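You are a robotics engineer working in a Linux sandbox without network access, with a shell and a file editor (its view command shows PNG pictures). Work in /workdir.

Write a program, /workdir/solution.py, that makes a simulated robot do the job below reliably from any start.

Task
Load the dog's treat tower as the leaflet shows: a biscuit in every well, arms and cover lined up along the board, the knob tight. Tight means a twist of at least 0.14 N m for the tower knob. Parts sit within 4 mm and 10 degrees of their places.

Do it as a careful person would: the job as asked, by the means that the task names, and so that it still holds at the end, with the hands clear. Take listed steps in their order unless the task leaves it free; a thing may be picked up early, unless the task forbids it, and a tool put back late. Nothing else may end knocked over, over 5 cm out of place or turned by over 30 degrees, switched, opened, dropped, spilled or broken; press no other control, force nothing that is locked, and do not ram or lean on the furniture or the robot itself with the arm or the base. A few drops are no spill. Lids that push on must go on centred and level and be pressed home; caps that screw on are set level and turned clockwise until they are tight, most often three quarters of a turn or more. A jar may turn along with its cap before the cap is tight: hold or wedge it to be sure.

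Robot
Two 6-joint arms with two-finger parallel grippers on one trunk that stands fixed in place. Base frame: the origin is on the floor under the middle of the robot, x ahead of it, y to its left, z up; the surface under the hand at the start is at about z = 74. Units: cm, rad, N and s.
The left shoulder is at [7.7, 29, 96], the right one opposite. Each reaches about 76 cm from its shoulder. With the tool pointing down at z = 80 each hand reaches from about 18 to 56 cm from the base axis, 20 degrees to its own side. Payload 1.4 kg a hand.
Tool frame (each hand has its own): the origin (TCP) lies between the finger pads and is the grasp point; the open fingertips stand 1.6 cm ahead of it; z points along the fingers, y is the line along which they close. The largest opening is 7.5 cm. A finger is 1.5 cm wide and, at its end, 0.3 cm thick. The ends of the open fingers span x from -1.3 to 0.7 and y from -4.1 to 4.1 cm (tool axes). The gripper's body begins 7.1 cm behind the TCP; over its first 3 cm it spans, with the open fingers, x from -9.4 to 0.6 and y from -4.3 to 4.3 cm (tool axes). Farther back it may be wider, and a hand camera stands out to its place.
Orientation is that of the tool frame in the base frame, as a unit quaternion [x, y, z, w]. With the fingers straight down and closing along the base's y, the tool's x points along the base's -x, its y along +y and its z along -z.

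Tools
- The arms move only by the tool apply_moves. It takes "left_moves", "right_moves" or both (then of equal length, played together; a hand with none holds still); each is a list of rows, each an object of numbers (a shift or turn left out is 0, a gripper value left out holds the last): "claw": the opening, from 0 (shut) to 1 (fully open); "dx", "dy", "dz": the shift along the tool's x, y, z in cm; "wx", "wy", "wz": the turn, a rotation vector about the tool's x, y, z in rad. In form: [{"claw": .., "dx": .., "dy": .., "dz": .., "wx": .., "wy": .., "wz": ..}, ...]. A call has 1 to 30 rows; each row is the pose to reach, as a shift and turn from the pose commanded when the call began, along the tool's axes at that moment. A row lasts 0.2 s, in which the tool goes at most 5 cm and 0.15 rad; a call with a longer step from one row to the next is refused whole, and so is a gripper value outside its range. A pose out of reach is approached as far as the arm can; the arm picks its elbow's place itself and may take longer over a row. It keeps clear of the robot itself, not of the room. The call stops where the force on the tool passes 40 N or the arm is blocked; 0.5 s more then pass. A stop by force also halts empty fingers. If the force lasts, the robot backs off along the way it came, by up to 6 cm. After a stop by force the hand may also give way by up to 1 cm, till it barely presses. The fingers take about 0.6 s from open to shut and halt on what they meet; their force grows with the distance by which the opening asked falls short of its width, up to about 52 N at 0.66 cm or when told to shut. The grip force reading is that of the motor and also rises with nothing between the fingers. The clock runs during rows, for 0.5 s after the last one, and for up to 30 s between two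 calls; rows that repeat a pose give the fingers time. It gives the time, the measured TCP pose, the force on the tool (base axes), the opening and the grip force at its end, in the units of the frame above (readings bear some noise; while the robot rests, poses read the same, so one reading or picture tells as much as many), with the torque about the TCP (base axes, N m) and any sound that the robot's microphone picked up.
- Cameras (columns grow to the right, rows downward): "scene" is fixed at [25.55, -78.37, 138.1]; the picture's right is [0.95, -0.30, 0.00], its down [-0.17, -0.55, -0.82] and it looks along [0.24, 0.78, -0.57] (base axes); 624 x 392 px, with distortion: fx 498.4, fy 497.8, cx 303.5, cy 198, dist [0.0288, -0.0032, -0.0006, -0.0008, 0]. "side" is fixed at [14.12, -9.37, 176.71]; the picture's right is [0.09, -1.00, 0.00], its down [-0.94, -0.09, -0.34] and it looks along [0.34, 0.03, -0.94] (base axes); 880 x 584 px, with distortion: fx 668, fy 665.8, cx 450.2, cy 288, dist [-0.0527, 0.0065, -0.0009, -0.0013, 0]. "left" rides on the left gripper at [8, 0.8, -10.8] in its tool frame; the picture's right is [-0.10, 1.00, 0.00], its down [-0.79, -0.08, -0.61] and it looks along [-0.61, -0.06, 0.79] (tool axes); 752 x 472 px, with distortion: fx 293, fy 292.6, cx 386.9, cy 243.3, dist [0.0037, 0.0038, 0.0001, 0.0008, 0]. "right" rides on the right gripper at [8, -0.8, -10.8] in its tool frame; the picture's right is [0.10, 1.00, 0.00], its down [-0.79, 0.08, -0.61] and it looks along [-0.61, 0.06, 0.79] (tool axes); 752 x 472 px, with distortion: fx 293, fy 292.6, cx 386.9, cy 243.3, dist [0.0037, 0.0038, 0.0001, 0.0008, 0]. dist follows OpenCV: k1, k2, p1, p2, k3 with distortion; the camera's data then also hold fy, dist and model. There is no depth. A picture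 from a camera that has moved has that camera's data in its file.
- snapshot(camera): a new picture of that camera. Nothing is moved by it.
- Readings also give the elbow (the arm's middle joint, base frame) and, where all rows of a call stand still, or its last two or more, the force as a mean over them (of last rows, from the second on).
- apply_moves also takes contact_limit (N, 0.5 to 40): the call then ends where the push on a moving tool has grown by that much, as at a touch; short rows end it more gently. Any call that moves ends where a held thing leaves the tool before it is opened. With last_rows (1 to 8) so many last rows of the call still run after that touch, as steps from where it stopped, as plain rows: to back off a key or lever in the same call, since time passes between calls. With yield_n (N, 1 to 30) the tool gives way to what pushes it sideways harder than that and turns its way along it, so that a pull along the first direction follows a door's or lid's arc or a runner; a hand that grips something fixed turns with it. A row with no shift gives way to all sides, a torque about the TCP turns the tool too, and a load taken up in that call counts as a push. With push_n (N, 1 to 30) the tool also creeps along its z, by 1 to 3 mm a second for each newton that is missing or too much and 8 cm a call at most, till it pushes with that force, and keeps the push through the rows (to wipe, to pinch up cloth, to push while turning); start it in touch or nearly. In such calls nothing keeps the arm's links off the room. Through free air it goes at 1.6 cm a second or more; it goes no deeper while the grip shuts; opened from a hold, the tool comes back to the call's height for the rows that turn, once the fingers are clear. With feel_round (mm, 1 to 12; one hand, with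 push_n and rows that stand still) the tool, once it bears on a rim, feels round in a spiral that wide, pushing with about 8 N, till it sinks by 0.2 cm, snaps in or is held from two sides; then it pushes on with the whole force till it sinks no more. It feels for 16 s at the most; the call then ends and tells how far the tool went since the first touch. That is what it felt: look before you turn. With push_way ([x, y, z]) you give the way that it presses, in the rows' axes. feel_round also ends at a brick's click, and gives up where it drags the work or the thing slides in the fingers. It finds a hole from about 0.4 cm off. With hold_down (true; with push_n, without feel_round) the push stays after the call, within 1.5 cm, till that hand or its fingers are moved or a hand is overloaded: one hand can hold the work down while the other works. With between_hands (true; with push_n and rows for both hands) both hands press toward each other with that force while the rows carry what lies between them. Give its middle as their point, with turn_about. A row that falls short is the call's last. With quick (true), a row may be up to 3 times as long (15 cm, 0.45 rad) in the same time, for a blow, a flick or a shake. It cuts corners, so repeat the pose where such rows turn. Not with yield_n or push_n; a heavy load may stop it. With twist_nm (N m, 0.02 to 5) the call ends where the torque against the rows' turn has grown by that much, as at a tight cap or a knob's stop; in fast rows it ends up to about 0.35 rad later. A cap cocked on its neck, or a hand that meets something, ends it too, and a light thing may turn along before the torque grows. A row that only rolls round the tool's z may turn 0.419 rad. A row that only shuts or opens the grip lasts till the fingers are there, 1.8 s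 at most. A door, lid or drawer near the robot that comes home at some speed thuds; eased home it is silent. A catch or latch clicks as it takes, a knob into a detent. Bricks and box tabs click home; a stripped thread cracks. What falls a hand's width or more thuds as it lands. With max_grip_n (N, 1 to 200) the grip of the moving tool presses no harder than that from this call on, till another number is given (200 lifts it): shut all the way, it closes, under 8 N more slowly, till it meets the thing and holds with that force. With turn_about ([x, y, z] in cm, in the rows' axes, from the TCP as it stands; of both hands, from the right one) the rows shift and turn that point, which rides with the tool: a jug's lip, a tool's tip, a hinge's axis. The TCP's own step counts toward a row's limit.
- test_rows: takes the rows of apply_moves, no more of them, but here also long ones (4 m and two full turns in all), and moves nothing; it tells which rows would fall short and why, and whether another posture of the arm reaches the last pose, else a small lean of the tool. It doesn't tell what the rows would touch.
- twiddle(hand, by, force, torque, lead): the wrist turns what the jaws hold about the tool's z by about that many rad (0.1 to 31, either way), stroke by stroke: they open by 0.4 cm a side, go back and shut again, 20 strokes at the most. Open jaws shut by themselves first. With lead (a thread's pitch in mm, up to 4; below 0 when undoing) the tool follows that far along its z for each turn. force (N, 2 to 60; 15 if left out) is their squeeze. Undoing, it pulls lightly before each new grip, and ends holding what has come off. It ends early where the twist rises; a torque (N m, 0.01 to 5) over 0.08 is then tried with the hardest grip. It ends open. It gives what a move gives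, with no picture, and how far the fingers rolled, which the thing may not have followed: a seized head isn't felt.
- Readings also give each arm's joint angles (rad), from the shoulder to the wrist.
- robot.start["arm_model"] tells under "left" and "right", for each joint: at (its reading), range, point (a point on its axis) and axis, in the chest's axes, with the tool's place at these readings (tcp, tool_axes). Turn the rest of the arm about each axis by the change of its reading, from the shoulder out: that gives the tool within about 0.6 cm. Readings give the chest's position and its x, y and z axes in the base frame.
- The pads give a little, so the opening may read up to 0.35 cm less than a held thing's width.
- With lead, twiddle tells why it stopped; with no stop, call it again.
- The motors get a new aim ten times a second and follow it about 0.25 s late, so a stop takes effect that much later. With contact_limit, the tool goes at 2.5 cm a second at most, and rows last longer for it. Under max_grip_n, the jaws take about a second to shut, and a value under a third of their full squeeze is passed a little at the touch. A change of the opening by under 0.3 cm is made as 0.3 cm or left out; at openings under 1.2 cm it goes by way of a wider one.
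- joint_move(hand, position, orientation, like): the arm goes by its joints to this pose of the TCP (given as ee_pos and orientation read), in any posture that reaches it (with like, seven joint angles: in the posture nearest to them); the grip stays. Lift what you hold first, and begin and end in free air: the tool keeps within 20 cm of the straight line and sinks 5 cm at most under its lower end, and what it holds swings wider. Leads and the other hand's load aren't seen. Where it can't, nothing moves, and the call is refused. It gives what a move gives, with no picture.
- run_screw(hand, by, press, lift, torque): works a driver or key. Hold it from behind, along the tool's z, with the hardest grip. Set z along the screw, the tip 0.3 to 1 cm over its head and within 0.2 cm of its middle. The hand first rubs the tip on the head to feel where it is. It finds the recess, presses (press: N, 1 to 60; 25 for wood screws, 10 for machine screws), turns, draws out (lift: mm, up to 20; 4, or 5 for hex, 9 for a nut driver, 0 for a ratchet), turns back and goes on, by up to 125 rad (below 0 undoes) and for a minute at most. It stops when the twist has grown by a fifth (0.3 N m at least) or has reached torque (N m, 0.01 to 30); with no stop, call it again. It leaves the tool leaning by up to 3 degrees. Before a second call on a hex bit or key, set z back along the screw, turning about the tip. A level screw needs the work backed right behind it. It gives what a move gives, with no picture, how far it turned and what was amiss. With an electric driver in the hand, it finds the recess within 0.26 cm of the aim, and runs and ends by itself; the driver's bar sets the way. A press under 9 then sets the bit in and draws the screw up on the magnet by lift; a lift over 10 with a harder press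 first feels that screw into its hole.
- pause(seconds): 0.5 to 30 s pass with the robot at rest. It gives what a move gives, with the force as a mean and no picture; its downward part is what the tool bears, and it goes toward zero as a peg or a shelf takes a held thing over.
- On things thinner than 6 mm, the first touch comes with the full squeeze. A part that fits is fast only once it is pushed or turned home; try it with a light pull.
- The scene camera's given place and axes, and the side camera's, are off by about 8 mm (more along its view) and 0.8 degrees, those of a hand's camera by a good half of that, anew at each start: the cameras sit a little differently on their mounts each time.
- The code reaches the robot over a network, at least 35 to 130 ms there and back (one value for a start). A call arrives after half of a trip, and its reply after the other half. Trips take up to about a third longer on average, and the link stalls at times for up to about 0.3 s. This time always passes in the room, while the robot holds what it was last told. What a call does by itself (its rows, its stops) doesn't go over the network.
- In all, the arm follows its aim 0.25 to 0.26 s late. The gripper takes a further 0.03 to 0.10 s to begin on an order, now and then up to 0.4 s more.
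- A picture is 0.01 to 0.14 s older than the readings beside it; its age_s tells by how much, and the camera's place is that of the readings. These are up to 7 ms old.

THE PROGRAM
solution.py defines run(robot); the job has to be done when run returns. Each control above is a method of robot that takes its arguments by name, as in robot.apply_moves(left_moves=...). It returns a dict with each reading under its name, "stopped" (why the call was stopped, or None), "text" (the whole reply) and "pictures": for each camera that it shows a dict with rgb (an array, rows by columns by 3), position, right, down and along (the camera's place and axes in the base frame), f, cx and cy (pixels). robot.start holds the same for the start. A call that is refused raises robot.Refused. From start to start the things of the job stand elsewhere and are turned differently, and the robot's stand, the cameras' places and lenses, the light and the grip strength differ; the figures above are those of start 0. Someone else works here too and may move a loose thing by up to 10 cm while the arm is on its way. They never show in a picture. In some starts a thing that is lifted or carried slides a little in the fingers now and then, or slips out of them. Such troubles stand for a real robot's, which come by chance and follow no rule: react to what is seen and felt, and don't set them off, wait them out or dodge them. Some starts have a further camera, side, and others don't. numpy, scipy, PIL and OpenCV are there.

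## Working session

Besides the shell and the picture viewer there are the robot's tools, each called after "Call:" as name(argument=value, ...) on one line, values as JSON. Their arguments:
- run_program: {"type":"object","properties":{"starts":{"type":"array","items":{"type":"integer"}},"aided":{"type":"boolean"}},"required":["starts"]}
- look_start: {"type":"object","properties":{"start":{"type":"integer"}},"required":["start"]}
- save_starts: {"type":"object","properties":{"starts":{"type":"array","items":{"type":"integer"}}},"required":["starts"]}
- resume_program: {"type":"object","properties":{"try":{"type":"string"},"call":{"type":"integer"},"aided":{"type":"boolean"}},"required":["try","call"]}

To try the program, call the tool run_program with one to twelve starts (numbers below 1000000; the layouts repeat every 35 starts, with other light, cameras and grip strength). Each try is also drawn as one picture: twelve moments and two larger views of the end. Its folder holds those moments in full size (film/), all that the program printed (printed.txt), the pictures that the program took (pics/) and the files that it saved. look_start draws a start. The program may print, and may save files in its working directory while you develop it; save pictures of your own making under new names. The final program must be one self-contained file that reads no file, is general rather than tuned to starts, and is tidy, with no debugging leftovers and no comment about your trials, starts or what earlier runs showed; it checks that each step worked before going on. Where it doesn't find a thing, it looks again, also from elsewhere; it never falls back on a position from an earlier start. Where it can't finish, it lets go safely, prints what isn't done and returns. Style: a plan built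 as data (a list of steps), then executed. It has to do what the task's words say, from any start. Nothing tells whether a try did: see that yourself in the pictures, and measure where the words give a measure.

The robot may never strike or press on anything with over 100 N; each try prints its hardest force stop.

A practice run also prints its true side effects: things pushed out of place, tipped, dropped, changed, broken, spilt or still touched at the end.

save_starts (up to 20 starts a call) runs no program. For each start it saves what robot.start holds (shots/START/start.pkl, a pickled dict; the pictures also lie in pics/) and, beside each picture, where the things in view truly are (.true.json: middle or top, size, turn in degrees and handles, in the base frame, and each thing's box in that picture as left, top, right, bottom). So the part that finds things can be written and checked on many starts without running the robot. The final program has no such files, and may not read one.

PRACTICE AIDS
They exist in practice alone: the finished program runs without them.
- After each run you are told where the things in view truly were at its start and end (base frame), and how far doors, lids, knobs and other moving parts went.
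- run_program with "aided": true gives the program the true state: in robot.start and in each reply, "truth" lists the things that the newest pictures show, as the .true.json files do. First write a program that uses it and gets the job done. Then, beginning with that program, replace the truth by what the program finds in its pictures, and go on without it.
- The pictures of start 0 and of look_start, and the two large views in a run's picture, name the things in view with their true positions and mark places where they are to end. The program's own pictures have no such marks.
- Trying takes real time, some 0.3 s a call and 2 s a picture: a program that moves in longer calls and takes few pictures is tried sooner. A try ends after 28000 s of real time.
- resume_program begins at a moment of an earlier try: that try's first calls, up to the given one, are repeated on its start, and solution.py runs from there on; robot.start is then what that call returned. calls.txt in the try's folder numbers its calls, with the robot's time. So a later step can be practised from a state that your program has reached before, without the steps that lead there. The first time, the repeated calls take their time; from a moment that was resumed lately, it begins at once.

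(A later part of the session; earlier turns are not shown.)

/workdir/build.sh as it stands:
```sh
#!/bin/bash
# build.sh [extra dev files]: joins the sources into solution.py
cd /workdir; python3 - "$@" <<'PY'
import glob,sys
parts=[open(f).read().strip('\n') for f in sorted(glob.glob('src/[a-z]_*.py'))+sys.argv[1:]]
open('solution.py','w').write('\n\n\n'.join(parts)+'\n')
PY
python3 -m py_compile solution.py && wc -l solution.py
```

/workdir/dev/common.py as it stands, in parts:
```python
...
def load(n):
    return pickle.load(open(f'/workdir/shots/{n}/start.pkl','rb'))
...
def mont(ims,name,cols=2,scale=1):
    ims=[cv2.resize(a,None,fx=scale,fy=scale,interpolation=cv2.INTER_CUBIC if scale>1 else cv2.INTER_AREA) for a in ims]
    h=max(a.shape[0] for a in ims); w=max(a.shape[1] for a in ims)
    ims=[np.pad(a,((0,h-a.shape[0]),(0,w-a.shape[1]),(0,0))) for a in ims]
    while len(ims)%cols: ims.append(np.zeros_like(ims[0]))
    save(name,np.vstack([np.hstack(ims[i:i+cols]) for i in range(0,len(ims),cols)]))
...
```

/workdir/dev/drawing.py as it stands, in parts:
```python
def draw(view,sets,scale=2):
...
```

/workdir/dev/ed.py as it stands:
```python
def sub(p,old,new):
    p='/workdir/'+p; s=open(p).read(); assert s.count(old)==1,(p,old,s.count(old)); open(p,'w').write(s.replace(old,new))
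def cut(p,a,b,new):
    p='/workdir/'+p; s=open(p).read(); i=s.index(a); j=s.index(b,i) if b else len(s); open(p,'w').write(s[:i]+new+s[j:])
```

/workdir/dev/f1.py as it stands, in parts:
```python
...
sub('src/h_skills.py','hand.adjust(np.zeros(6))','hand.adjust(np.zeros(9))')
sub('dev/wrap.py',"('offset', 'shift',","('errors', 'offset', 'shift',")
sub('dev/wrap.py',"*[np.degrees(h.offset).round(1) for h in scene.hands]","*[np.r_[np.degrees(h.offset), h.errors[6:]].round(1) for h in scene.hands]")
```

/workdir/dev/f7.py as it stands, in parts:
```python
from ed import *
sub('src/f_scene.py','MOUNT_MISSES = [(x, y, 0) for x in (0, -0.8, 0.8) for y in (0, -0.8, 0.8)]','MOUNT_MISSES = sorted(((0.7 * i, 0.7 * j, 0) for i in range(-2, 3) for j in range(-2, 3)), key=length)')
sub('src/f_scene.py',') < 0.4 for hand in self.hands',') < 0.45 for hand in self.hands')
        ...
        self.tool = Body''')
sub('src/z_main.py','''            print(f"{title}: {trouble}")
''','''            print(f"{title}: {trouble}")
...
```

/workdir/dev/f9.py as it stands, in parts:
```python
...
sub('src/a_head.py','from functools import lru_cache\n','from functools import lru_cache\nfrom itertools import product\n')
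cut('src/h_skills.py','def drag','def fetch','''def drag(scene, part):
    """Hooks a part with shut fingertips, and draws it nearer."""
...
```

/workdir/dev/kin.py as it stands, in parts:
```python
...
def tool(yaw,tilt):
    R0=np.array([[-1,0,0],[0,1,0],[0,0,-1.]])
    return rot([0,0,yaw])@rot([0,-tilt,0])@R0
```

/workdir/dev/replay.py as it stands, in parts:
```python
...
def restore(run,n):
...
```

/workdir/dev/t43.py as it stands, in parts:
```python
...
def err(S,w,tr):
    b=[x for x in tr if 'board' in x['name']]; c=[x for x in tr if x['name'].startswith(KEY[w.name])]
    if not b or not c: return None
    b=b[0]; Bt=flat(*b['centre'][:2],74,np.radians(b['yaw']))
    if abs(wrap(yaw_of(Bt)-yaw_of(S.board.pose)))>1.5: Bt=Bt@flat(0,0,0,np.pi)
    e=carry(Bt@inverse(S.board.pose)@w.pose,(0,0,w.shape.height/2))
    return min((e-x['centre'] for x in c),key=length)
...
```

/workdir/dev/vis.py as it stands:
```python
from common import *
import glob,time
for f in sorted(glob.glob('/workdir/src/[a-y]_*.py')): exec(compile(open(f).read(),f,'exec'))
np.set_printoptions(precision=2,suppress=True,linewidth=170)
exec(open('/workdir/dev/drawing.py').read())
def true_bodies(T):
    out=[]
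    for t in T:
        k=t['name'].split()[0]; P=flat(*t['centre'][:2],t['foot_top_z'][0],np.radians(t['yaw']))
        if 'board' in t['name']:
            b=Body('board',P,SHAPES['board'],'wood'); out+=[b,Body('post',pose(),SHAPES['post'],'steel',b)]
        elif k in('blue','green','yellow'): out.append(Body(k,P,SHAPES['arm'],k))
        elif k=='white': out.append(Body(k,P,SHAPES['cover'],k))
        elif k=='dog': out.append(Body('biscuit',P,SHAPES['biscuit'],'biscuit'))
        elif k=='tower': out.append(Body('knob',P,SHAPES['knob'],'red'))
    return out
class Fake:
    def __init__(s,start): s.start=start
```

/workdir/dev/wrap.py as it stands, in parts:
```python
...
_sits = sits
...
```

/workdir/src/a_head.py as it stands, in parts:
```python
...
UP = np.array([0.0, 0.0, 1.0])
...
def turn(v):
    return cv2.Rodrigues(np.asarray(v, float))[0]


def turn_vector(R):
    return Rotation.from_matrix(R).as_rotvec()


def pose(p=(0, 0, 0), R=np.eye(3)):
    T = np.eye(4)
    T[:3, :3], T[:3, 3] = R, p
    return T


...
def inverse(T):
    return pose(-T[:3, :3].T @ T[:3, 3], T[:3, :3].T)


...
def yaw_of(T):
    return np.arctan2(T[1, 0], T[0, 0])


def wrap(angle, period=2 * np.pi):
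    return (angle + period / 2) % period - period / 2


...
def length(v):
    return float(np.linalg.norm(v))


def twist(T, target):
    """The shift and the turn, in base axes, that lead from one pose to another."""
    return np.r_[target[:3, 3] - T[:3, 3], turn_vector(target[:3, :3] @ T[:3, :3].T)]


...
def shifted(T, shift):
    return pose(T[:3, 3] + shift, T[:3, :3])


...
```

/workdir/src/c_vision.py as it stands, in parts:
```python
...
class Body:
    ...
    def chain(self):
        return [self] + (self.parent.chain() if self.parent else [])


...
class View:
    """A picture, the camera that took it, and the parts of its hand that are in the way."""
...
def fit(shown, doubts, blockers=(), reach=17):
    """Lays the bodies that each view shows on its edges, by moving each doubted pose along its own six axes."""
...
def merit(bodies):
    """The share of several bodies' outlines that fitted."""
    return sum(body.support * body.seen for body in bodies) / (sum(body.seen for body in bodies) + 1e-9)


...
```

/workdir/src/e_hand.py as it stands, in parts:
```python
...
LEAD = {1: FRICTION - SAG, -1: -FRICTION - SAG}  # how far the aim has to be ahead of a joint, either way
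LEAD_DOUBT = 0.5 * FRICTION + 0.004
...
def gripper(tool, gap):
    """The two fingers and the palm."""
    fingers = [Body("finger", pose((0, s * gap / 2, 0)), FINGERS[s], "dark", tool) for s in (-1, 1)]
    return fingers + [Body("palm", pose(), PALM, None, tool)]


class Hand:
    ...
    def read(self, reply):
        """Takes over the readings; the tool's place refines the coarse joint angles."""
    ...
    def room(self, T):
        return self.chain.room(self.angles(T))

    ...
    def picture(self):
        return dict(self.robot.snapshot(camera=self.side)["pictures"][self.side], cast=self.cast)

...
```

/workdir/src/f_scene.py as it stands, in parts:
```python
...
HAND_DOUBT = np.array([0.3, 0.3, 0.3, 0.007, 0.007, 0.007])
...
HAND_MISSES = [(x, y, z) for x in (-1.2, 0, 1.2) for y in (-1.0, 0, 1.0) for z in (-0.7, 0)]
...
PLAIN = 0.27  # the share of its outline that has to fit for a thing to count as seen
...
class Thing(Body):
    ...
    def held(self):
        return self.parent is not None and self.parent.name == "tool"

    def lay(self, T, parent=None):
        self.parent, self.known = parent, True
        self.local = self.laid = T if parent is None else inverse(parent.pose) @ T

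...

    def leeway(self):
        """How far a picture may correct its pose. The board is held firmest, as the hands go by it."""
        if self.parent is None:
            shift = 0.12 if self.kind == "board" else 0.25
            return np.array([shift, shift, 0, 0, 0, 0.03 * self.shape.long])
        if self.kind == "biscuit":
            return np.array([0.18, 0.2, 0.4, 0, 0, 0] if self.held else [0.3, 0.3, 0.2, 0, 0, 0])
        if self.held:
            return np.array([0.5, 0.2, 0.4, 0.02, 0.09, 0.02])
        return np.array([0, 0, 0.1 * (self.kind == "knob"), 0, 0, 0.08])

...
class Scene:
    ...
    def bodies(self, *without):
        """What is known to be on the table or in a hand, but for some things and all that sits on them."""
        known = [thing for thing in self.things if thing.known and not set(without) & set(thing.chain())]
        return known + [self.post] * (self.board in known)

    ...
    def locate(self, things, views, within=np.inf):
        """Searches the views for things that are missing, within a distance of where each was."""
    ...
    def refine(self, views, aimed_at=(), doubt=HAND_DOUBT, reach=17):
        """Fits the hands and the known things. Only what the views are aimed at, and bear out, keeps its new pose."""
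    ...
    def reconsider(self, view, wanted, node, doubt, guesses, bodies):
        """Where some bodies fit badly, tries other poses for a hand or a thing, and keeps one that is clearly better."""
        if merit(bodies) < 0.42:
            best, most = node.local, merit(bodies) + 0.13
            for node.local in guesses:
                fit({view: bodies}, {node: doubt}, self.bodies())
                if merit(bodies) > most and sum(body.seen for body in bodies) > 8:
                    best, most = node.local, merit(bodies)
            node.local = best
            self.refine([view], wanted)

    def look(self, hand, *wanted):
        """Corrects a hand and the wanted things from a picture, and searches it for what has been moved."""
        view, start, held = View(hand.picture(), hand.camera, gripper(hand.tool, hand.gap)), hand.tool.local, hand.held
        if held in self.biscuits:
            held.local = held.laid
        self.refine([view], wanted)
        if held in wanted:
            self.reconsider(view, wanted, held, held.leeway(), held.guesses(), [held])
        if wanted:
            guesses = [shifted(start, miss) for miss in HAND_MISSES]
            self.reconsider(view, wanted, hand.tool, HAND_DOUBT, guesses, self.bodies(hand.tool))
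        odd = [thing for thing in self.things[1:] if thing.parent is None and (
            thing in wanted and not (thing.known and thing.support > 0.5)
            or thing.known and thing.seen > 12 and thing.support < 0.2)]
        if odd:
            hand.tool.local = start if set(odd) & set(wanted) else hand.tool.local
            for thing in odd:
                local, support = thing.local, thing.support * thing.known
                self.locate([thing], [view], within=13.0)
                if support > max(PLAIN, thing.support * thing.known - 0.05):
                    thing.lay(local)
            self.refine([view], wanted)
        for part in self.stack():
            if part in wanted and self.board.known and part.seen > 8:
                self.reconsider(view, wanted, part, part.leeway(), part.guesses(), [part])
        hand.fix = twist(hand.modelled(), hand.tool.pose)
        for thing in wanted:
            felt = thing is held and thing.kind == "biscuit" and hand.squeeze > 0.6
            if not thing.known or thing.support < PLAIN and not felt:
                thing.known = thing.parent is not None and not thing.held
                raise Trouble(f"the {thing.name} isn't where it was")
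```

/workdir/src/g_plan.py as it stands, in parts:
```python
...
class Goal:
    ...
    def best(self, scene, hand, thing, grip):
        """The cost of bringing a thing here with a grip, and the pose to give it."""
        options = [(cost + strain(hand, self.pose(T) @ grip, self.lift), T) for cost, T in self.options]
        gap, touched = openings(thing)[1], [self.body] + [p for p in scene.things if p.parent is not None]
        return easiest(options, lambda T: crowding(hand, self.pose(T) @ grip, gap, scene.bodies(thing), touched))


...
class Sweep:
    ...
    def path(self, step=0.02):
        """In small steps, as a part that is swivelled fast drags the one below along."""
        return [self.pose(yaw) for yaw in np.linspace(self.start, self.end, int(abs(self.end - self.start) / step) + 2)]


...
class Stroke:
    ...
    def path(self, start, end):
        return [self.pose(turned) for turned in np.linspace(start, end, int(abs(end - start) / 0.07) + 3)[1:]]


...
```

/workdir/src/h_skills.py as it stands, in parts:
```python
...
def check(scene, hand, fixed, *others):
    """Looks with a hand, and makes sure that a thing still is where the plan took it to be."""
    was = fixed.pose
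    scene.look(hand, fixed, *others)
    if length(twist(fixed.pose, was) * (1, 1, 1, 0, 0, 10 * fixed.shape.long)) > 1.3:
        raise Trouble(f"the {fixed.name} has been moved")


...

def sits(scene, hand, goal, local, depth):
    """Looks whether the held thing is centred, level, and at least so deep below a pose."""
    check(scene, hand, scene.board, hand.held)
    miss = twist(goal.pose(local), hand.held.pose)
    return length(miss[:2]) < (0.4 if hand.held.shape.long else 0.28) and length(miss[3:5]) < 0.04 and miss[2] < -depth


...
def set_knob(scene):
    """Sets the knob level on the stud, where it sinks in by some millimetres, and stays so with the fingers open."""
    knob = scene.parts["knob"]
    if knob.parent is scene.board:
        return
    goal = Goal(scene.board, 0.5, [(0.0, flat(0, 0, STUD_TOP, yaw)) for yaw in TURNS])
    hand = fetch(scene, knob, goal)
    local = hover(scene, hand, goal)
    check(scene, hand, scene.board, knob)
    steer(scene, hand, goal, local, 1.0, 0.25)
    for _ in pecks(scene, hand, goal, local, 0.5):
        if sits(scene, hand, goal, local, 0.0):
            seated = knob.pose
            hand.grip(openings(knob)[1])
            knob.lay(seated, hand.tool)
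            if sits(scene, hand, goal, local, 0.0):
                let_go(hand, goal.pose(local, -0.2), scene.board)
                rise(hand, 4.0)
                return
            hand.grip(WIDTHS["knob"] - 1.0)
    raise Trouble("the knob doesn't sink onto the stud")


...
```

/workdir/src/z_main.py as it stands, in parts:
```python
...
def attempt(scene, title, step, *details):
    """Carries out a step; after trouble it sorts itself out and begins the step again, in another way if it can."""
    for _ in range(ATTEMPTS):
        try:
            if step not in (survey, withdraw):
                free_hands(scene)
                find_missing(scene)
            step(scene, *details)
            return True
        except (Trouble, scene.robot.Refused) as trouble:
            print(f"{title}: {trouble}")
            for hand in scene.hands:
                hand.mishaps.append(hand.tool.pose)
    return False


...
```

View /workdir/dev/a.png

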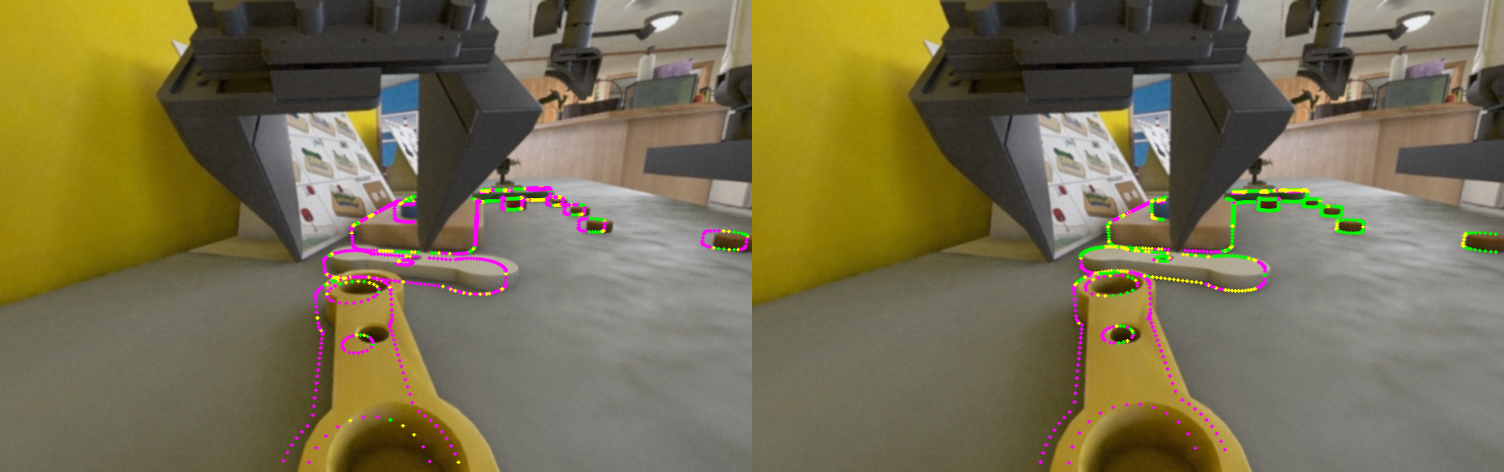

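```bash
cd /workdir/dev && python - <<'E'
from ed import *
sub('src/f_scene.py','''        """Where some bodies fit badly, tries other poses for a hand or a thing, and keeps one that is clearly better."""
        if merit(bodies) < 0.42:''','''        """Where some bodies fit badly, tries other poses for a hand or a thing, and keeps one that is clearly better."""
        if merit(bodies) < 0.42 or any(body.support < 0.42 for body in bodies if body in wanted):''')
E
python replay.py 066_start24 29 30 31; cat > t88.py <<'E'
from replay import *
for n in range(57,82):
    S,hand,wanted,tr=restore('066_start19',n)
    print(n,np.degrees(hand.links).round(1),'room %.2f'%hand.chain.room(hand.links),((hand.lead[1]-LEAD[1])/LEAD_DOUBT).round(1),((hand.lead[-1]-LEAD[-1])/LEAD_DOUBT).round(1))
print(np.degrees(hand.chain.low),np.degrees(hand.chain.high))
E
python t88.py
```

```text
29 yellow arm 0.52/115
30 the yellow arm isn't where it was
30 yellow arm 0.22/111
31 yellow arm 0.56/114
57 [ 26.5  53.8  43.5  51.1  73.8 -21.7] room 0.21 [-0.8  1.  -1.   1.   0.1 -0.9] [-0.9  0.8 -1.   0.4 -0.4 -0.5]
58 [ 26.2  54.6  46.7  47.5  73.7 -21.8] room 0.24 [-0.8  1.  -1.   1.   0.1 -0.7] [-0.9  0.7 -1.   0.6 -0.4 -0.4]
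59 [ 26.4  54.8  45.1  48.4  73.5 -21.6] room 0.22 [-0.8  1.  -1.   0.9  0.1 -0.7] [-0.9  0.7 -1.   0.8 -0.4 -0.4]
60 [ 26.4  54.9  48.7  45.   73.9 -21.6] room 0.25 [-0.8  1.  -1.   0.9  0.1 -0.7] [-0.9  0.8 -1.   1.  -0.4 -0.4]
61 [ 26.5  56.3  49.9  43.7  73.9 -21.6] room 0.27 [-0.8  1.  -1.   0.9  0.1 -0.7] [-0.9  0.8 -1.   1.  -0.4 -0.4]
62 [ 27.   58.5  42.   50.6  75.4 -22.1] room 0.20 [-0.8  1.  -1.   1.   0.  -0.5] [-0.9  0.9 -1.   1.  -0.6 -0.3]
63 [ 26.9  58.6  41.4  51.2  75.  -22.3] room 0.19 [-0.8  1.  -1.   1.  -0.  -0.6] [-0.9  1.  -1.   1.  -0.6 -0.3]
64 [ 26.9  59.3  39.9  52.3  74.8 -22.2] room 0.18 [-0.8  1.  -1.   1.  -0.  -0.5] [-1.   0.8 -1.   1.  -0.7 -0.3]
65 [ 26.8  58.9  40.2  52.1  74.2 -22. ] room 0.18 [-0.8  1.  -1.   1.   0.  -0.5] [-1.   1.  -1.   1.  -0.6 -0.3]
66 [ 26.7  59.8  38.3  54.   74.5 -22. ] room 0.16 [-0.8  1.  -1.   1.   0.  -0.5] [-1.   1.  -1.   1.  -0.6 -0.4]
67 [39.  60.9 26.5 63.5 95.8 14.3] room 0.06 [-0.9  1.  -1.   1.   0.2 -0.4] [-1.   1.  -1.   1.  -0.6 -0.3]
68 [29.5 59.7 30.5 60.9 91.5  6.7] room 0.10 [-0.9  1.  -1.   1.   0.2 -0.4] [-1.   1.  -1.   1.  -0.5 -0.3]
69 [29.6 57.7 37.7 55.3 91.6  6.8] room 0.16 [-0.9  1.  -1.   1.   0.3 -0.4] [-1.   1.  -1.   1.  -0.5 -0.3]
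70 [29.6 58.5 36.9 55.7 91.8  6.5] room 0.15 [-0.9  1.  -1.   1.   0.4 -0.4] [-1.   1.  -1.   1.  -0.4 -0.4]
71 [29.6 59.5 33.8 57.9 91.7  6.5] room 0.12 [-0.9  1.  -1.   1.   0.4 -0.5] [-1.   1.  -1.   1.  -0.4 -0.4]
72 [29.7 58.8 35.9 56.1 91.9  6.4] room 0.14 [-0.9  0.9 -1.   1.   0.4 -0.5] [-1.   0.8 -1.   1.  -0.4 -0.4]
73 [29.6 59.1 35.7 56.6 91.2  6.4] room 0.14 [-0.9  1.  -1.   1.   0.4 -0.6] [-1.   0.9 -1.   1.  -0.5 -0.4]
74 [38.6 62.1 21.9 67.2 90.7  5.3] room 0.02 [-1.   0.7 -0.9  0.6  0.4 -0.6] [-1.   0.8 -0.6  0.9 -0.4 -0.6]
75 [28.6 60.5 27.5 62.  86.1 -2.9] room 0.07 [-1.   0.8 -1.   1.   0.4 -0.6] [-1.   0.8 -1.   1.  -0.3 -0.6]
76 [28.4 59.8 33.3 57.4 85.9 -2.9] room 0.12 [-1.   0.8 -1.   0.9  0.4 -0.6] [-1.   0.5 -1.   0.7 -0.3 -0.6]
77 [28.5 60.2 31.2 58.8 85.7 -2.9] room 0.10 [-1.   1.  -1.   1.   0.4 -0.6] [-1.   0.6 -1.   0.8 -0.3 -0.6]
78 [28.7 56.6 43.4 49.8 86.1 -2.8] room 0.21 [-1.   0.9 -1.   0.9  0.4 -0.6] [-1.   0.4 -1.   1.  -0.3 -0.6]
79 [28.9 56.9 43.4 49.2 86.6 -2.8] room 0.21 [-1.   1.  -1.   1.   0.4 -0.6] [-1.   0.6 -1.   1.  -0.3 -0.6]
80 [28.9 57.8 40.  52.1 86.4 -2.6] room 0.18 [-1.   1.  -1.   1.   0.4 -0.6] [-1.   0.7 -1.   1.  -0.3 -0.6]
81 [28.9 59.1 41.  50.8 86.4 -2.6] room 0.19 [-1.   1.  -1.   1.   0.4 -0.6] [-1.   0.7 -1.   1.  -0.3 -0.6]
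[-148.  -88.    2.  -88.    2. -118.] [173. 118. 175.  88. 178. 118.]
```

```bash
cd /workdir/dev && cat > t88.py <<'E'
from replay import *
import glob
for run in sys.argv[1:]:
  print(run)
  last={}
  for f in sorted(glob.glob(f'/workdir/runs/{run}/looks/*.pkl')):
    st,side=pickle.load(open(f,'rb'))[:2]; h=st['hands'][side=='right']; m=((h['lead'][1]-LEAD[1]+h['lead'][-1]-LEAD[-1])/2/LEAD_DOUBT)
    if side not in last or abs(m-last[side]).max()>0.45: print('  ',f[-7:-4],side,m.round(1),((h['lead'][1]-LEAD[1]-h['lead'][-1]+LEAD[-1])/2/LEAD_DOUBT).round(1)); last[side]=m
E
python t88.py 066_start19 066_start31; grep -B2 -A3 STOP ../runs/066_start19/log.txt | cut -c1-150; grep -B1 STOP ../runs/066_start31/log.txt | cut -c1-150
```

```text
066_start19
   001 right [-0.2  0.2 -0.4  0.  -0.1 -0.4] [ 0.2  0.1  0.5  0.2  0.2 -0. ]
   006 right [-0.2  0.2  0.  -0.1 -0.3 -0.2] [ 0.3  0.1  0.7  0.3  0.3 -0.1]
   013 left [-0.2  0.2  0.3 -0.2 -0.1 -0.1] [ 0.3 -0.1 -0.   0.1  0.1 -0. ]
   044 right [-0.7  0.4 -0.5  0.3 -0.  -0.7] [ 0.3 -0.2  0.3  0.3  0.3  0.1]
   050 right [-0.9  0.7 -1.   0.7  0.  -0.6] [ 0.1 -0.1  0.   0.2  0.3 -0.1]
   102 left [ 0.2  0.6 -0.1 -0.3 -0.1  0. ] [ 0.7  0.2 -0.1  0.1  0.4 -0.2]
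   105 left [ 0.1  0.8 -0.6  0.1 -0.  -0. ] [ 0.7  0.2 -0.3 -0.1  0.4 -0.1]
   107 left [ 0.1  0.4  0.1 -0.2  0.   0.1] [ 0.7  0.1 -0.1 -0.   0.3 -0. ]
   120 right [-0.6  1.  -0.9  0.2 -0.1 -0.6] [ 0.  -0.   0.1  0.1  0.4 -0.2]
   122 right [-0.4  1.  -0.7  0.2 -0.7  0. ] [0.1 0.  0.2 0.1 0.3 0. ]
   131 left [-0.   0.4 -0.5 -0.  -0.  -0.1] [ 0.7 -0.1  0.2  0.2  0.3 -0.1]
   137 left [-0.1 -0.1 -0.4  0.4 -0.  -0.1] [ 0.7  0.2  0.5  0.4  0.4 -0.1]
   146 left [ 0.1  0.2 -0.5  0.3  0.4  0.3] [0.7 0.4 0.4 0.3 0.5 0.2]
   167 left [ 0.4  0.4 -0.5  0.5  0.9  0.8] [0.6 0.5 0.1 0.3 0.1 0.2]
066_start31
   001 right [ 0.2  0.3 -0.2 -0.1  0.  -0. ] [ 0.  -0.   0.3  0.2  0.1 -0.1]
   012 left [-0.4  0.7 -0.  -0.1 -0.  -0. ] [ 0.2 -0.1  0.4  0.3  0.2  0.2]
   016 left [-0.4  0.9 -0.5  0.1 -0.2 -0. ] [0.2 0.  0.1 0.2 0.1 0.2]
   020 right [-0.   0.7 -0.6  0.4 -0.1  0. ] [ 0.2  0.1 -0.  -0.2  0.3 -0.2]
   027 left [-0.3  0.8  0.  -0.3 -0.   0. ] [ 0.2 -0.   0.4  0.3  0.2  0.2]
   056 right [-0.2  0.5 -0.  -0.2 -0.2 -0.1] [ 0.1 -0.1  0.1 -0.1  0.5 -0.2]
   059 right [-0.2  0.  -0.  -0.2 -0.1 -0.2] [ 0.1  0.2  0.  -0.1  0.4 -0.1]
   064 left [-0.8  0.9  0.1 -0.5 -0.3 -0.1] [ 0.2 -0.1  0.1  0.2  0.3  0.2]
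   081 left [-0.6  0.9 -0.4 -0.   0.  -0. ] [ 0.2 -0.   0.2  0.3  0.5  0.2]
   099 left [ 0.4  0.7 -0.7 -0.1  0.2 -0.7] [0.6 0.1 0.1 0.3 0.8 0.3]
   101 left [ 1.   0.3 -0.9 -0.1  0.4 -1. ] [-0.   0.3  0.1  0.5  0.4  0. ]
   102 left [ 0.9  0.2 -0.9 -0.1  0.1 -0.4] [-0.1  0.3  0.1  0.5  0.4  0.1]
   103 left [ 0.3  0.2 -0.9 -0.1 -0.1 -0.3] [0.3 0.3 0.1 0.5 0.5 0.1]
   115 right [ 0.1  0.4 -0.3  0.3 -0.4 -0.7] [0.1 0.2 0.6 0.3 0.5 0.1]
   122 right [ 0.   0.5 -0.5  0.7 -0.4 -0.8] [0.2 0.2 0.5 0.3 0.6 0.2]
 118   240  look 28 l d[ 0.  -0.2 -0.  -0.3 -0.5 -0.1] yello 0.80/116 0.1s
 120   243  look 29 l d[-0.1 -0.1  0.  -0.   0.1 -0.2] yello 0.77/121 0.1s
 124   248 STOP stopped in row 6 (left hand): the held thing left the tool; the commanded pose is now the measured one
 124   248 TROUBLE stopped in row 6 (left hand): the held thing left the tool; the commanded pose is now the measured one
 124   248   gap 3.04 0.0
 135   267  locate yellow arm 5 from [40.34 35.76 74.  ] to [40.62 35.77 74.  ] None 0.87
--
 501   864  look 105 l d[-0.1 -0.1 -0.1  0.3 -0.1 -0. ] cover 0.95/83 0.1s
 503   866  look 106 l d[-0.  -0.1  0.  -0.3 -0.1 -0. ] cover 0.89/103 0.1s
 507   872 STOP stopped in row 6 (left hand): the held thing left the tool; the commanded pose is now the measured one
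 507   872 TROUBLE stopped in row 6 (left hand): the held thing left the tool; the commanded pose is now the measured one
 507   872   gap 3.04 0.0
 518   891  locate cover 5 from [59.98 29.38 74.  ] to [59.93 29.07 74.  ] None 0.94
  29    70  look 2 r d[-0.  -0.   0.1 -0.  -0.  -0. ] blue  0.51/83 0.1s
  33    75 STOP stopped in row 5 (right hand): the held thing left the tool; the commanded pose is now the measured one
```

```bash
cd /workdir/dev && cat > t89.py <<'E'
from replay import *
import glob
for d in sum([sorted(glob.glob('/workdir/runs/%s*'%r)) for r in sys.argv[1:]],[]):
  M={'left':[],'right':[]}
  for f in sorted(glob.glob(d+'/looks/*.pkl'))[:95]:
    st,side=pickle.load(open(f,'rb'))[:2]; h=st['hands'][side=='right']; M[side].append((h['lead'][1]-LEAD[1]+h['lead'][-1]-LEAD[-1])/2/LEAD_DOUBT)
  print(d[-11:],'STOP' if 'STOP' in open(d+'/log.txt').read() else '    ',*['%s %.2f'%(np.mean(v,0).round(1),np.sqrt(np.mean(np.square(v)))) for v in M.values() if v])
E
python t89.py 066 058
```

```text
066_start10      [ 0.   0.3 -0.  -0.2  0.   0. ] 0.19 [-0.1  0.4  0.1 -0.2  0.  -0. ] 0.26
066_start19 STOP [ 0.   0.3  0.2 -0.1  0.  -0. ] 0.21 [-0.7  0.6 -0.7  0.5 -0.1 -0.4] 0.63
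066_start23      [-0.2  0.3 -0.1 -0.   0.  -0.1] 0.18 [ 0.   0.4 -0.2 -0.1  0.  -0. ] 0.23
066_start24      [ 0.1  0.1 -0.  -0.   0.2  0.1] 0.21 [-0.2  0.3  0.4 -0.3 -0.1 -0. ] 0.27
066_start25      [-0.1  0.3  0.  -0.1 -0.   0. ] 0.18 [-0.   0.3 -0.2 -0.1 -0.  -0.1] 0.21
066_start27      [ 0.1  0.2  0.  -0.1  0.1 -0. ] 0.16 [-0.   0.4  0.2 -0.2  0.1 -0.1] 0.26
/066_start3      [ 0.1  0.1  0.  -0.1  0.1  0. ] 0.16 [-0.1  0.4  0.1 -0.1  0.  -0.1] 0.25
066_start31 STOP [-0.6  0.8 -0.2 -0.2 -0.2 -0. ] 0.46 [-0.   0.4 -0.2  0.  -0.1 -0.1] 0.25
066_start33      [ 0.   0.3 -0.2 -0.1  0.1  0. ] 0.21 [-0.1  0.4 -0.4  0.1  0.  -0.1] 0.29
066_start34      [-0.1  0.3 -0.4  0.1 -0.  -0.1] 0.27 [ 0.   0.3 -0.1 -0.1 -0.  -0. ] 0.22
/066_start6      [-0.1  0.4 -0.1 -0.1 -0.1 -0.1] 0.22 [-0.   0.4 -0.3  0.  -0.  -0.1] 0.27
/066_start8      [-0.   0.5 -0.2 -0.2  0.1  0. ] 0.28 [-0.   0.1  0.3 -0.1  0.1 -0. ] 0.18
058_start10      [ 0.   0.2 -0.4  0.1  0.1  0. ] 0.24 [ 0.   0.3  0.2 -0.2  0.1 -0.1] 0.24
058_start13      [ 0.   0.2 -0.1  0.   0.1  0. ] 0.20 [-0.1  0.3  0.  -0.1 -0.  -0.1] 0.20
058_start14      [-0.1  0.4 -0.1  0.1  0.1 -0.1] 0.25 [-0.1  0.4  0.1 -0.1 -0.1  0. ] 0.21
058_start24      [ 0.1  0.1 -0.1 -0.1  0.3  0.1] 0.15 [-0.1  0.2  0.  -0.2 -0.2 -0. ] 0.33
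058_start26      [-0.1  0.1  0.2 -0.2 -0.  -0. ] 0.20 [-0.1  0.1 -0.1  0.  -0.  -0.1] 0.16
058_start28      [ 0.   0.4  0.  -0.2  0.1  0. ] 0.22 [-0.   0.2  0.2 -0.3  0.  -0. ] 0.22
058_start29      [-0.2  0.2  0.2 -0.1 -0.1 -0.2] 0.20 [-0.1  0.3 -0.1 -0.1 -0.1 -0. ] 0.19
/058_start3      [ 0.   0.2  0.1 -0.1 -0.  -0.1] 0.17 [ 0.   0.2 -0.1 -0.  -0.1 -0.1] 0.20
058_start30      [-0.   0.3 -0.1 -0.   0.1 -0.1] 0.17 [-0.1  0.2 -0.1 -0.1 -0.1 -0.1] 0.18
058_start32      [-0.1  0.3 -0.2 -0.1 -0.2 -0. ] 0.27 [ 0.   0.5 -0.3  0.2  0.1 -0. ] 0.30
/058_start7      [ 0.   0.2  0.3 -0.2  0.1 -0.1] 0.26 [-0.   0.3 -0.1 -0.   0.1  0. ] 0.21
/058_start9      [-0.2  0.2  0.1 -0.2 -0.1 -0.1] 0.22 [-0.   0.3  0.1 -0.1 -0.1 -0.1] 0.20
```

```bash
cd /workdir/dev && cat > t87.py <<'E'
from replay import *
S,hand,wanted,tr=restore('066_start24',30); w=wanted[0]
v=View(hand.picture(),hand.camera,gripper(hand.tool,hand.gap)); start=hand.tool.local
e=S.refine([v],wanted); print(merit(S.bodies()),w.support); best=(0,)
for m in HAND_MISSES:
    hand.tool.local=shifted(start,m); e=fit({v:S.bodies()},{hand.tool:HAND_DOUBT},S.bodies()); print(m,'%.2f %.2f'%(merit(S.bodies()),w.support),twist(start,hand.tool.local)*[1,1,1,57,57,57])
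    if w.support>best[0]: best=(w.support,hand.tool.local)
hand.tool.local=best[1]
for i in range(3): e=S.refine([v],wanted); print(merit(S.bodies()),w.support,twist(start,hand.tool.local)*[1,1,1,57,57,57])
mont([draw(v,e,1)[::-1,::-1]],'a.png',1,1)
E
python t87.py
```

```text
0.5354283536320079 0.2160544811016041
(-1.2, -1.0, -0.7) 0.30 0.05 [-0.77 -0.82 -1.   -0.89  0.93  1.22]
(-1.2, -1.0, 0) 0.30 0.06 [-0.67 -0.9  -0.88 -0.76  0.85  1.17]
(-1.2, 0, -0.7) 0.32 0.05 [-0.73  0.24 -0.7  -0.76  0.79  1.24]
(-1.2, 0, 0) 0.33 0.07 [-0.6   0.18 -0.64 -0.68  0.81  1.23]
(-1.2, 1.0, -0.7) 0.28 0.06 [-0.85  1.27 -0.38 -0.6   0.62  0.89]
(-1.2, 1.0, 0) 0.35 0.08 [-0.52  0.98 -0.42 -0.56  0.76  1.16]
(0, -1.0, -0.7) 0.40 0.11 [ 0.29 -0.65 -0.92 -0.81  1.12  0.38]
(0, -1.0, 0) 0.38 0.11 [ 0.3  -0.69 -0.85 -0.71  1.11  0.36]
(0, 0, -0.7) 0.55 0.30 [ 0.87  0.22 -0.7  -0.71  1.2   0.04]
(0, 0, 0) 0.47 0.14 [ 0.61  0.1  -0.72 -0.7   1.15  0.32]
(0, 1.0, -0.7) 0.60 0.45 [ 0.94  0.37 -0.62 -0.63  1.19 -0.04]
(0, 1.0, 0) 0.61 0.47 [ 0.94  0.36 -0.63 -0.64  1.2  -0.04]
(1.2, -1.0, -0.7) 0.63 0.50 [ 1.1  -0.04 -0.79 -0.73  1.32 -0.3 ]
(1.2, -1.0, 0) 0.50 0.35 [ 1.3  -0.4  -0.72 -0.55  1.36 -0.57]
(1.2, 0, -0.7) 0.63 0.49 [ 1.01  0.15 -0.73 -0.72  1.24 -0.16]
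(1.2, 0, 0) 0.63 0.48 [ 1.04  0.08 -0.76 -0.74  1.25 -0.21]
(1.2, 1.0, -0.7) 0.62 0.48 [ 0.96  0.29 -0.67 -0.68  1.2  -0.08]
(1.2, 1.0, 0) 0.60 0.46 [ 0.93  0.43 -0.59 -0.59  1.18 -0.03]
0.6456276336306473 0.4856062880074593 [ 1.06  0.01 -0.74 -0.76  1.21 -0.26]
0.6461292537182279 0.4892178788970732 [ 1.06  0.01 -0.71 -0.72  1.23 -0.25]
0.6480501330551652 0.4918754632623268 [ 1.06 -0.   -0.72 -0.72  1.22 -0.25]
```

View /workdir/dev/a.png

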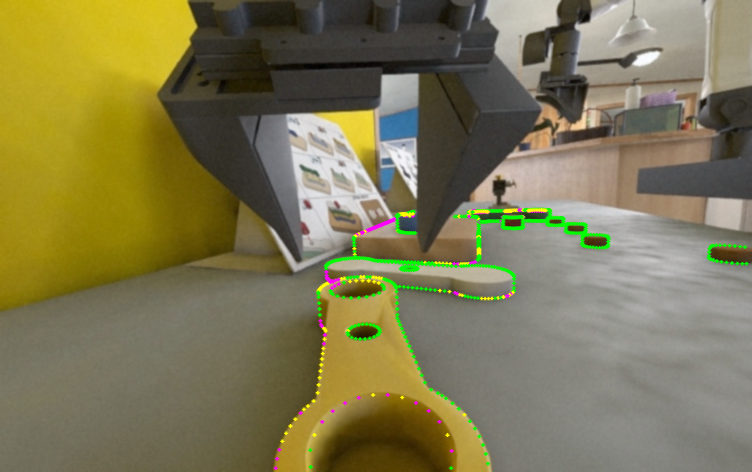

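```bash
cd /workdir/dev && python - <<'E'
from ed import *
sub('src/f_scene.py','merit(bodies) + 0.13','merit(bodies) + 0.08')
sub('src/h_skills.py','''def sits(scene, hand, goal, local, depth):
    """Looks whether the held thing is centred, level, and at least so deep below a pose."""
    check(scene, hand, scene.board, hand.held)
    miss = twist(goal.pose(local), hand.held.pose)
    return length(miss[:2]) < (0.4 if hand.held.shape.long else 0.28) and length(miss[3:5]) < 0.04 and miss[2] < -depth
''','''def sits(scene, hand, goal, local, depth, lean=0.07):
    """Looks whether the held thing is centred, leans by no more than so much, and is so deep below a pose."""
    check(scene, hand, scene.board, hand.held)
    miss = twist(goal.pose(local), hand.held.pose)
    return length(miss[:2]) < (0.75 if hand.held.shape.long else 0.28) and length(miss[3:5]) < lean and miss[2] < -depth
''')
sub('src/h_skills.py','''        if sits(scene, hand, goal, local, 0.0):
            seated''','''        if sits(scene, hand, goal, local, 0.0, lean=0.04):
            seated''')
sub('src/z_main.py','''                hand.mishaps.append(hand.tool.pose)
''','''                hand.mishaps.append(hand.tool.pose)
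                hand.adrift |= not hand.held  # a stop changes the idle hand's command as well
''')
sub('dev/wrap.py','''def sits(scene, hand, goal, local, depth):
    r = _sits(scene, hand, goal, local, depth)''','''def sits(scene, hand, goal, local, depth, **k):
    r = _sits(scene, hand, goal, local, depth, **k)''')
E
R=$(cd ../runs; ls -d 066*); set -- $R; (OMP_NUM_THREADS=1 python t43.py ${@:1:6} > /tmp/a.txt &  OMP_NUM_THREADS=1 python t43.py ${@:7:6} > /tmp/b.txt; wait); cat /tmp/a.txt /tmp/b.txt | cut -c1-900
```

```text
    066_start19 51 biscuit [-0.32 -0.23  0.04] 0.84
    066_start19 100 biscuit [-0.37 -0.05  0.18] 0.65
066_start24 30 the yellow arm isn't where it was
    066_start24 65 biscuit [ 0.41  0.25 -0.05] 0.75
    066_start25 33 yellow arm [ 0.17 -0.31 -0.21] 0.57
    066_start25 36 yellow arm [ 0.15 -0.69 -0.29] 0.60
    066_start25 37 yellow arm [-0.01 -0.5  -0.06] 0.59
    066_start25 38 yellow arm [-0.07 -0.38 -0.09] 0.59
    066_start25 39 yellow arm [-0.1  -0.35 -0.02] 0.60
    066_start25 40 yellow arm [ 0.01 -0.61 -0.22] 0.58
    066_start25 43 yellow arm [-0.1  -0.36 -0.06] 0.60
    066_start25 44 yellow arm [ 0.08 -0.43 -0.16] 0.60
arm rms [0.092, 0.124, 0.109] biscuit rms [0.119, 0.086, 0.071] cover rms [0.06, 0.09, 0.067] knob rms [0.069, 0.102, 0.104]
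arm [0.37 0.46 0.59] armH [0.47 0.54 0.6 ] armP [0.5  0.63 0.76] biscuit [0.65 0.76 0.86] biscuitH [0.3  0.59 0.76] biscuitP [0.52 0.76 0.87] board [0.52 0.69 0.8 ] cover [0.75 0.82 0.9 ] coverH [0.6  0.65 0.76] coverP [0.6  0.73 0.8 ] knob [0.61 0.63 0.74] knobH [0.77 0.81 0.87] knobP [0.64 0.74 0.83]
['066_start23:22 biscu 0.30']
    066_start3 22 biscuit [ 0.01  0.43 -0.15] 0.87
    066_start31 97 knob [-0.09  0.34  0.27] 0.87
    066_start31 102 knob [-0.14  0.38  0.3 ] 0.57
    066_start31 103 knob [-0.17  0.36  0.33] 0.58
    066_start33 39 biscuit [-0.44  0.1   0.14] 0.62
    066_start34 40 biscuit [-0.38  0.09  0.02] 0.36
    066_start6 45 biscuit [-0.33 -0.13  0.11] 0.87
arm rms [0.094, 0.089, 0.128] biscuit rms [0.118, 0.1, 0.075] cover rms [0.119, 0.056, 0.075] knob rms [0.089, 0.15, 0.148]
arm [0.45 0.5  0.61] armH [0.38 0.54 0.61] armP [0.47 0.64 0.77] biscuit [0.53 0.69 0.85] biscuitH [0.32 0.58 0.77] biscuitP [0.63 0.78 0.86] board [0.46 0.68 0.8 ] cover [0.76 0.78 0.9 ] coverH [0.65 0.71 0.75] coverP [0.67 0.71 0.81] knob [0.56 0.58 0.71] knobH [0.56 0.6  0.86] knobP [0.56 0.67 0.81]
['066_start33:21 biscu 0.32', '066_start34:39 biscu 0.35']
```

```bash
cd /workdir/dev && python - <<'E'
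from ed import *
sub('src/f_scene.py','''            hand.tool.local = start if set(odd) & set(wanted) else hand.tool.local
            for thing in odd:
                local, support = thing.local, thing.support * thing.known
                self.locate([thing], [view], within=13.0)
                if support > max(PLAIN, thing.support * thing.known - 0.05):
                    thing.lay(local)
''','''            for thing in odd:
                fitted, local, support = hand.tool.local, thing.local, thing.support * thing.known
                hand.tool.local = start if thing in wanted else fitted
                self.locate([thing], [view], within=13.0)
                if support > max(PLAIN, thing.support * thing.known - 0.05):
                    hand.tool.local = fitted
                    thing.lay(local)
''')
E
python replay.py 066_start24 29 30 31; cat > t90.py <<'E'
# held long parts and knob: drift in the hand out of the sliding plane, and errors with and without resetting it
from t43 import *
E={}
for d in sum([sorted(glob.glob('/workdir/runs/%s*'%r)) for r in sys.argv[1:]],[]):
    run=os.path.basename(d)
    for f in sorted(glob.glob(d+'/looks/*.pkl')):
        n=int(f[-7:-4]); S,hand,wanted,tr=restore(run,n); h=hand.held
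        if not h or h.kind=='biscuit' or h not in wanted: continue
        row=[]
        for mode in (0,1):
            S,hand,wanted,tr=restore(run,n); h=hand.held; D=inverse(h.laid)@h.local; v=turn_vector(D[:3,:3])
            if mode: h.local=h.laid@pose(D[:3,3]*(1,0,1),turn(v*(0,1,0)))
            S.look(hand,*wanted); row+=[*turn(-UP*(yaw_of(hand.tool.pose)+np.pi))@err(S,h,tr)]
        row+=[D[1,3],*np.degrees(v[::2])]; E.setdefault(h.kind,[]).append(row)
        if max(length(row[:2]),length(row[3:5]))>0.33: print(run,n,h.name,np.array(row))
for k,v in E.items(): print(k,len(v),np.mean(v,0),np.sqrt(np.mean(np.square(v),0)).round(3).tolist())
E
(OMP_NUM_THREADS=1 python t90.py 066 > /tmp/a.txt &  OMP_NUM_THREADS=1 python t90.py 058 > /tmp/b.txt; wait); cat /tmp/a.txt /tmp/b.txt
```

```text
29 yellow arm 0.55/115
30 yellow arm 0.49/113
31 yellow arm 0.56/114
066_start25 33 yellow arm [ 0.35 -0.07 -0.21  0.36  0.03 -0.23 -0.06 -0.14 -0.78]
066_start25 36 yellow arm [ 0.6  -0.36 -0.29  0.62 -0.19 -0.3  -0.15 -0.   -1.66]
066_start25 37 yellow arm [ 0.36 -0.34 -0.06  0.36 -0.12 -0.07 -0.19 -0.05 -1.95]
066_start25 38 yellow arm [ 0.23 -0.3  -0.09  0.24 -0.05 -0.1  -0.21 -0.06 -2.08]
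066_start25 39 yellow arm [ 0.19 -0.31 -0.02  0.19 -0.02 -0.03 -0.25 -0.06 -2.44]
066_start25 40 yellow arm [ 0.45 -0.42 -0.22  0.46 -0.12 -0.25 -0.29 -0.08 -2.77]
066_start25 43 yellow arm [ 0.19 -0.32 -0.06  0.19 -0.02 -0.06 -0.26 -0.1  -2.44]
066_start25 44 yellow arm [ 0.37 -0.23 -0.16  0.38  0.04 -0.18 -0.28 -0.14 -2.64]
066_start31 93 knob [-0.35  0.    0.18 -0.34  0.    0.17  0.   -0.13  0.02]
066_start31 97 knob [-0.35  0.02  0.27 -0.34  0.02  0.27  0.   -0.42 -0.22]
066_start31 102 knob [-0.4  -0.    0.3  -0.39 -0.01  0.29 -0.02 -0.97 -0.31]
066_start31 103 knob [-0.4  -0.05  0.33 -0.37 -0.06  0.31 -0.02 -1.1  -0.37]
arm 280 [ 0.02 -0.01 -0.09  0.02  0.   -0.09 -0.01 -0.17 -0.23] [0.121, 0.109, 0.12, 0.122, 0.083, 0.12, 0.067, 0.545, 0.596]
cover 98 [-0.04 -0.02 -0.   -0.04 -0.02 -0.   -0.01 -0.07 -0.01] [0.095, 0.076, 0.071, 0.095, 0.074, 0.072, 0.022, 0.246, 0.199]
knob 110 [-0.06  0.    0.09 -0.07  0.    0.1  -0.01 -0.3  -0.09] [0.156, 0.055, 0.139, 0.162, 0.055, 0.145, 0.029, 0.602, 0.247]
058_start10 4 blue arm [-1.27  0.62  0.71 -1.27  0.62  0.71  0.    0.    0.  ]
058_start13 8 blue arm [ 0.34  0.07 -0.02  0.34  0.08 -0.02  0.05  0.25 -1.13]
058_start14 4 blue arm [-0.38 -0.02 -0.1  -0.38 -0.02 -0.1   0.03 -0.36  0.2 ]
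058_start14 5 blue arm [-0.34 -0.06 -0.17 -0.34 -0.06 -0.17  0.03 -0.36  0.16]
058_start28 28 yellow arm [ 0.33 -0.02 -0.21  0.33  0.01 -0.22 -0.03 -0.16 -0.27]
058_start28 29 yellow arm [ 0.3  -0.14 -0.13  0.31 -0.11 -0.14 -0.05 -0.12 -0.43]
058_start28 31 yellow arm [ 0.36 -0.17 -0.11  0.36 -0.12 -0.11 -0.05 -0.12 -0.46]
058_start28 32 yellow arm [ 0.34 -0.29 -0.05  0.34 -0.26 -0.05 -0.06 -0.09 -0.46]
058_start29 31 yellow arm [-0.26 -0.2  -0.07 -0.27 -0.19 -0.07 -0.02  0.24 -0.32]
arm 233 [ 0.01 -0.01 -0.09  0.01 -0.01 -0.09  0.01 -0.04 -0.17] [0.156, 0.108, 0.126, 0.156, 0.101, 0.129, 0.05, 0.245, 0.492]
cover 73 [-0.03 -0.04  0.01 -0.03 -0.04  0.   -0.02 -0.16 -0.04] [0.09, 0.073, 0.072, 0.087, 0.072, 0.071, 0.03, 0.278, 0.206]
knob 64 [ 0.03 -0.    0.06  0.03 -0.    0.06 -0.    0.07  0.08] [0.117, 0.055, 0.094, 0.127, 0.054, 0.094, 0.023, 0.48, 0.247]
```

```bash
cd /workdir/dev && python - <<'E'
from ed import *
sub('src/f_scene.py','''        if held in self.biscuits:
            held.local = held.laid
''','''        if held:
            held.straighten()
''')
sub('src/f_scene.py','''    def leeway(self):''','''    def straighten(self):
        """In the fingers, drops what earlier pictures made of its pose, but for a slide along the pads."""
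        moved = inverse(self.laid) @ self.local
        slide = pose(moved[:3, 3] * (1, 0, 1), turn(turn_vector(moved[:3, :3]) * (0, 1, 0)))
        self.local = self.laid if self.kind == "biscuit" else self.laid @ slide

    def leeway(self):''')
E
cd .. && ./build.sh dev/wrap.py && df -h /workdir | tail -1 && du -sh runs
```

```text
2016 solution.py
/dev/vda        252G  6.6G   75G   9% /
4.9G	runs
```

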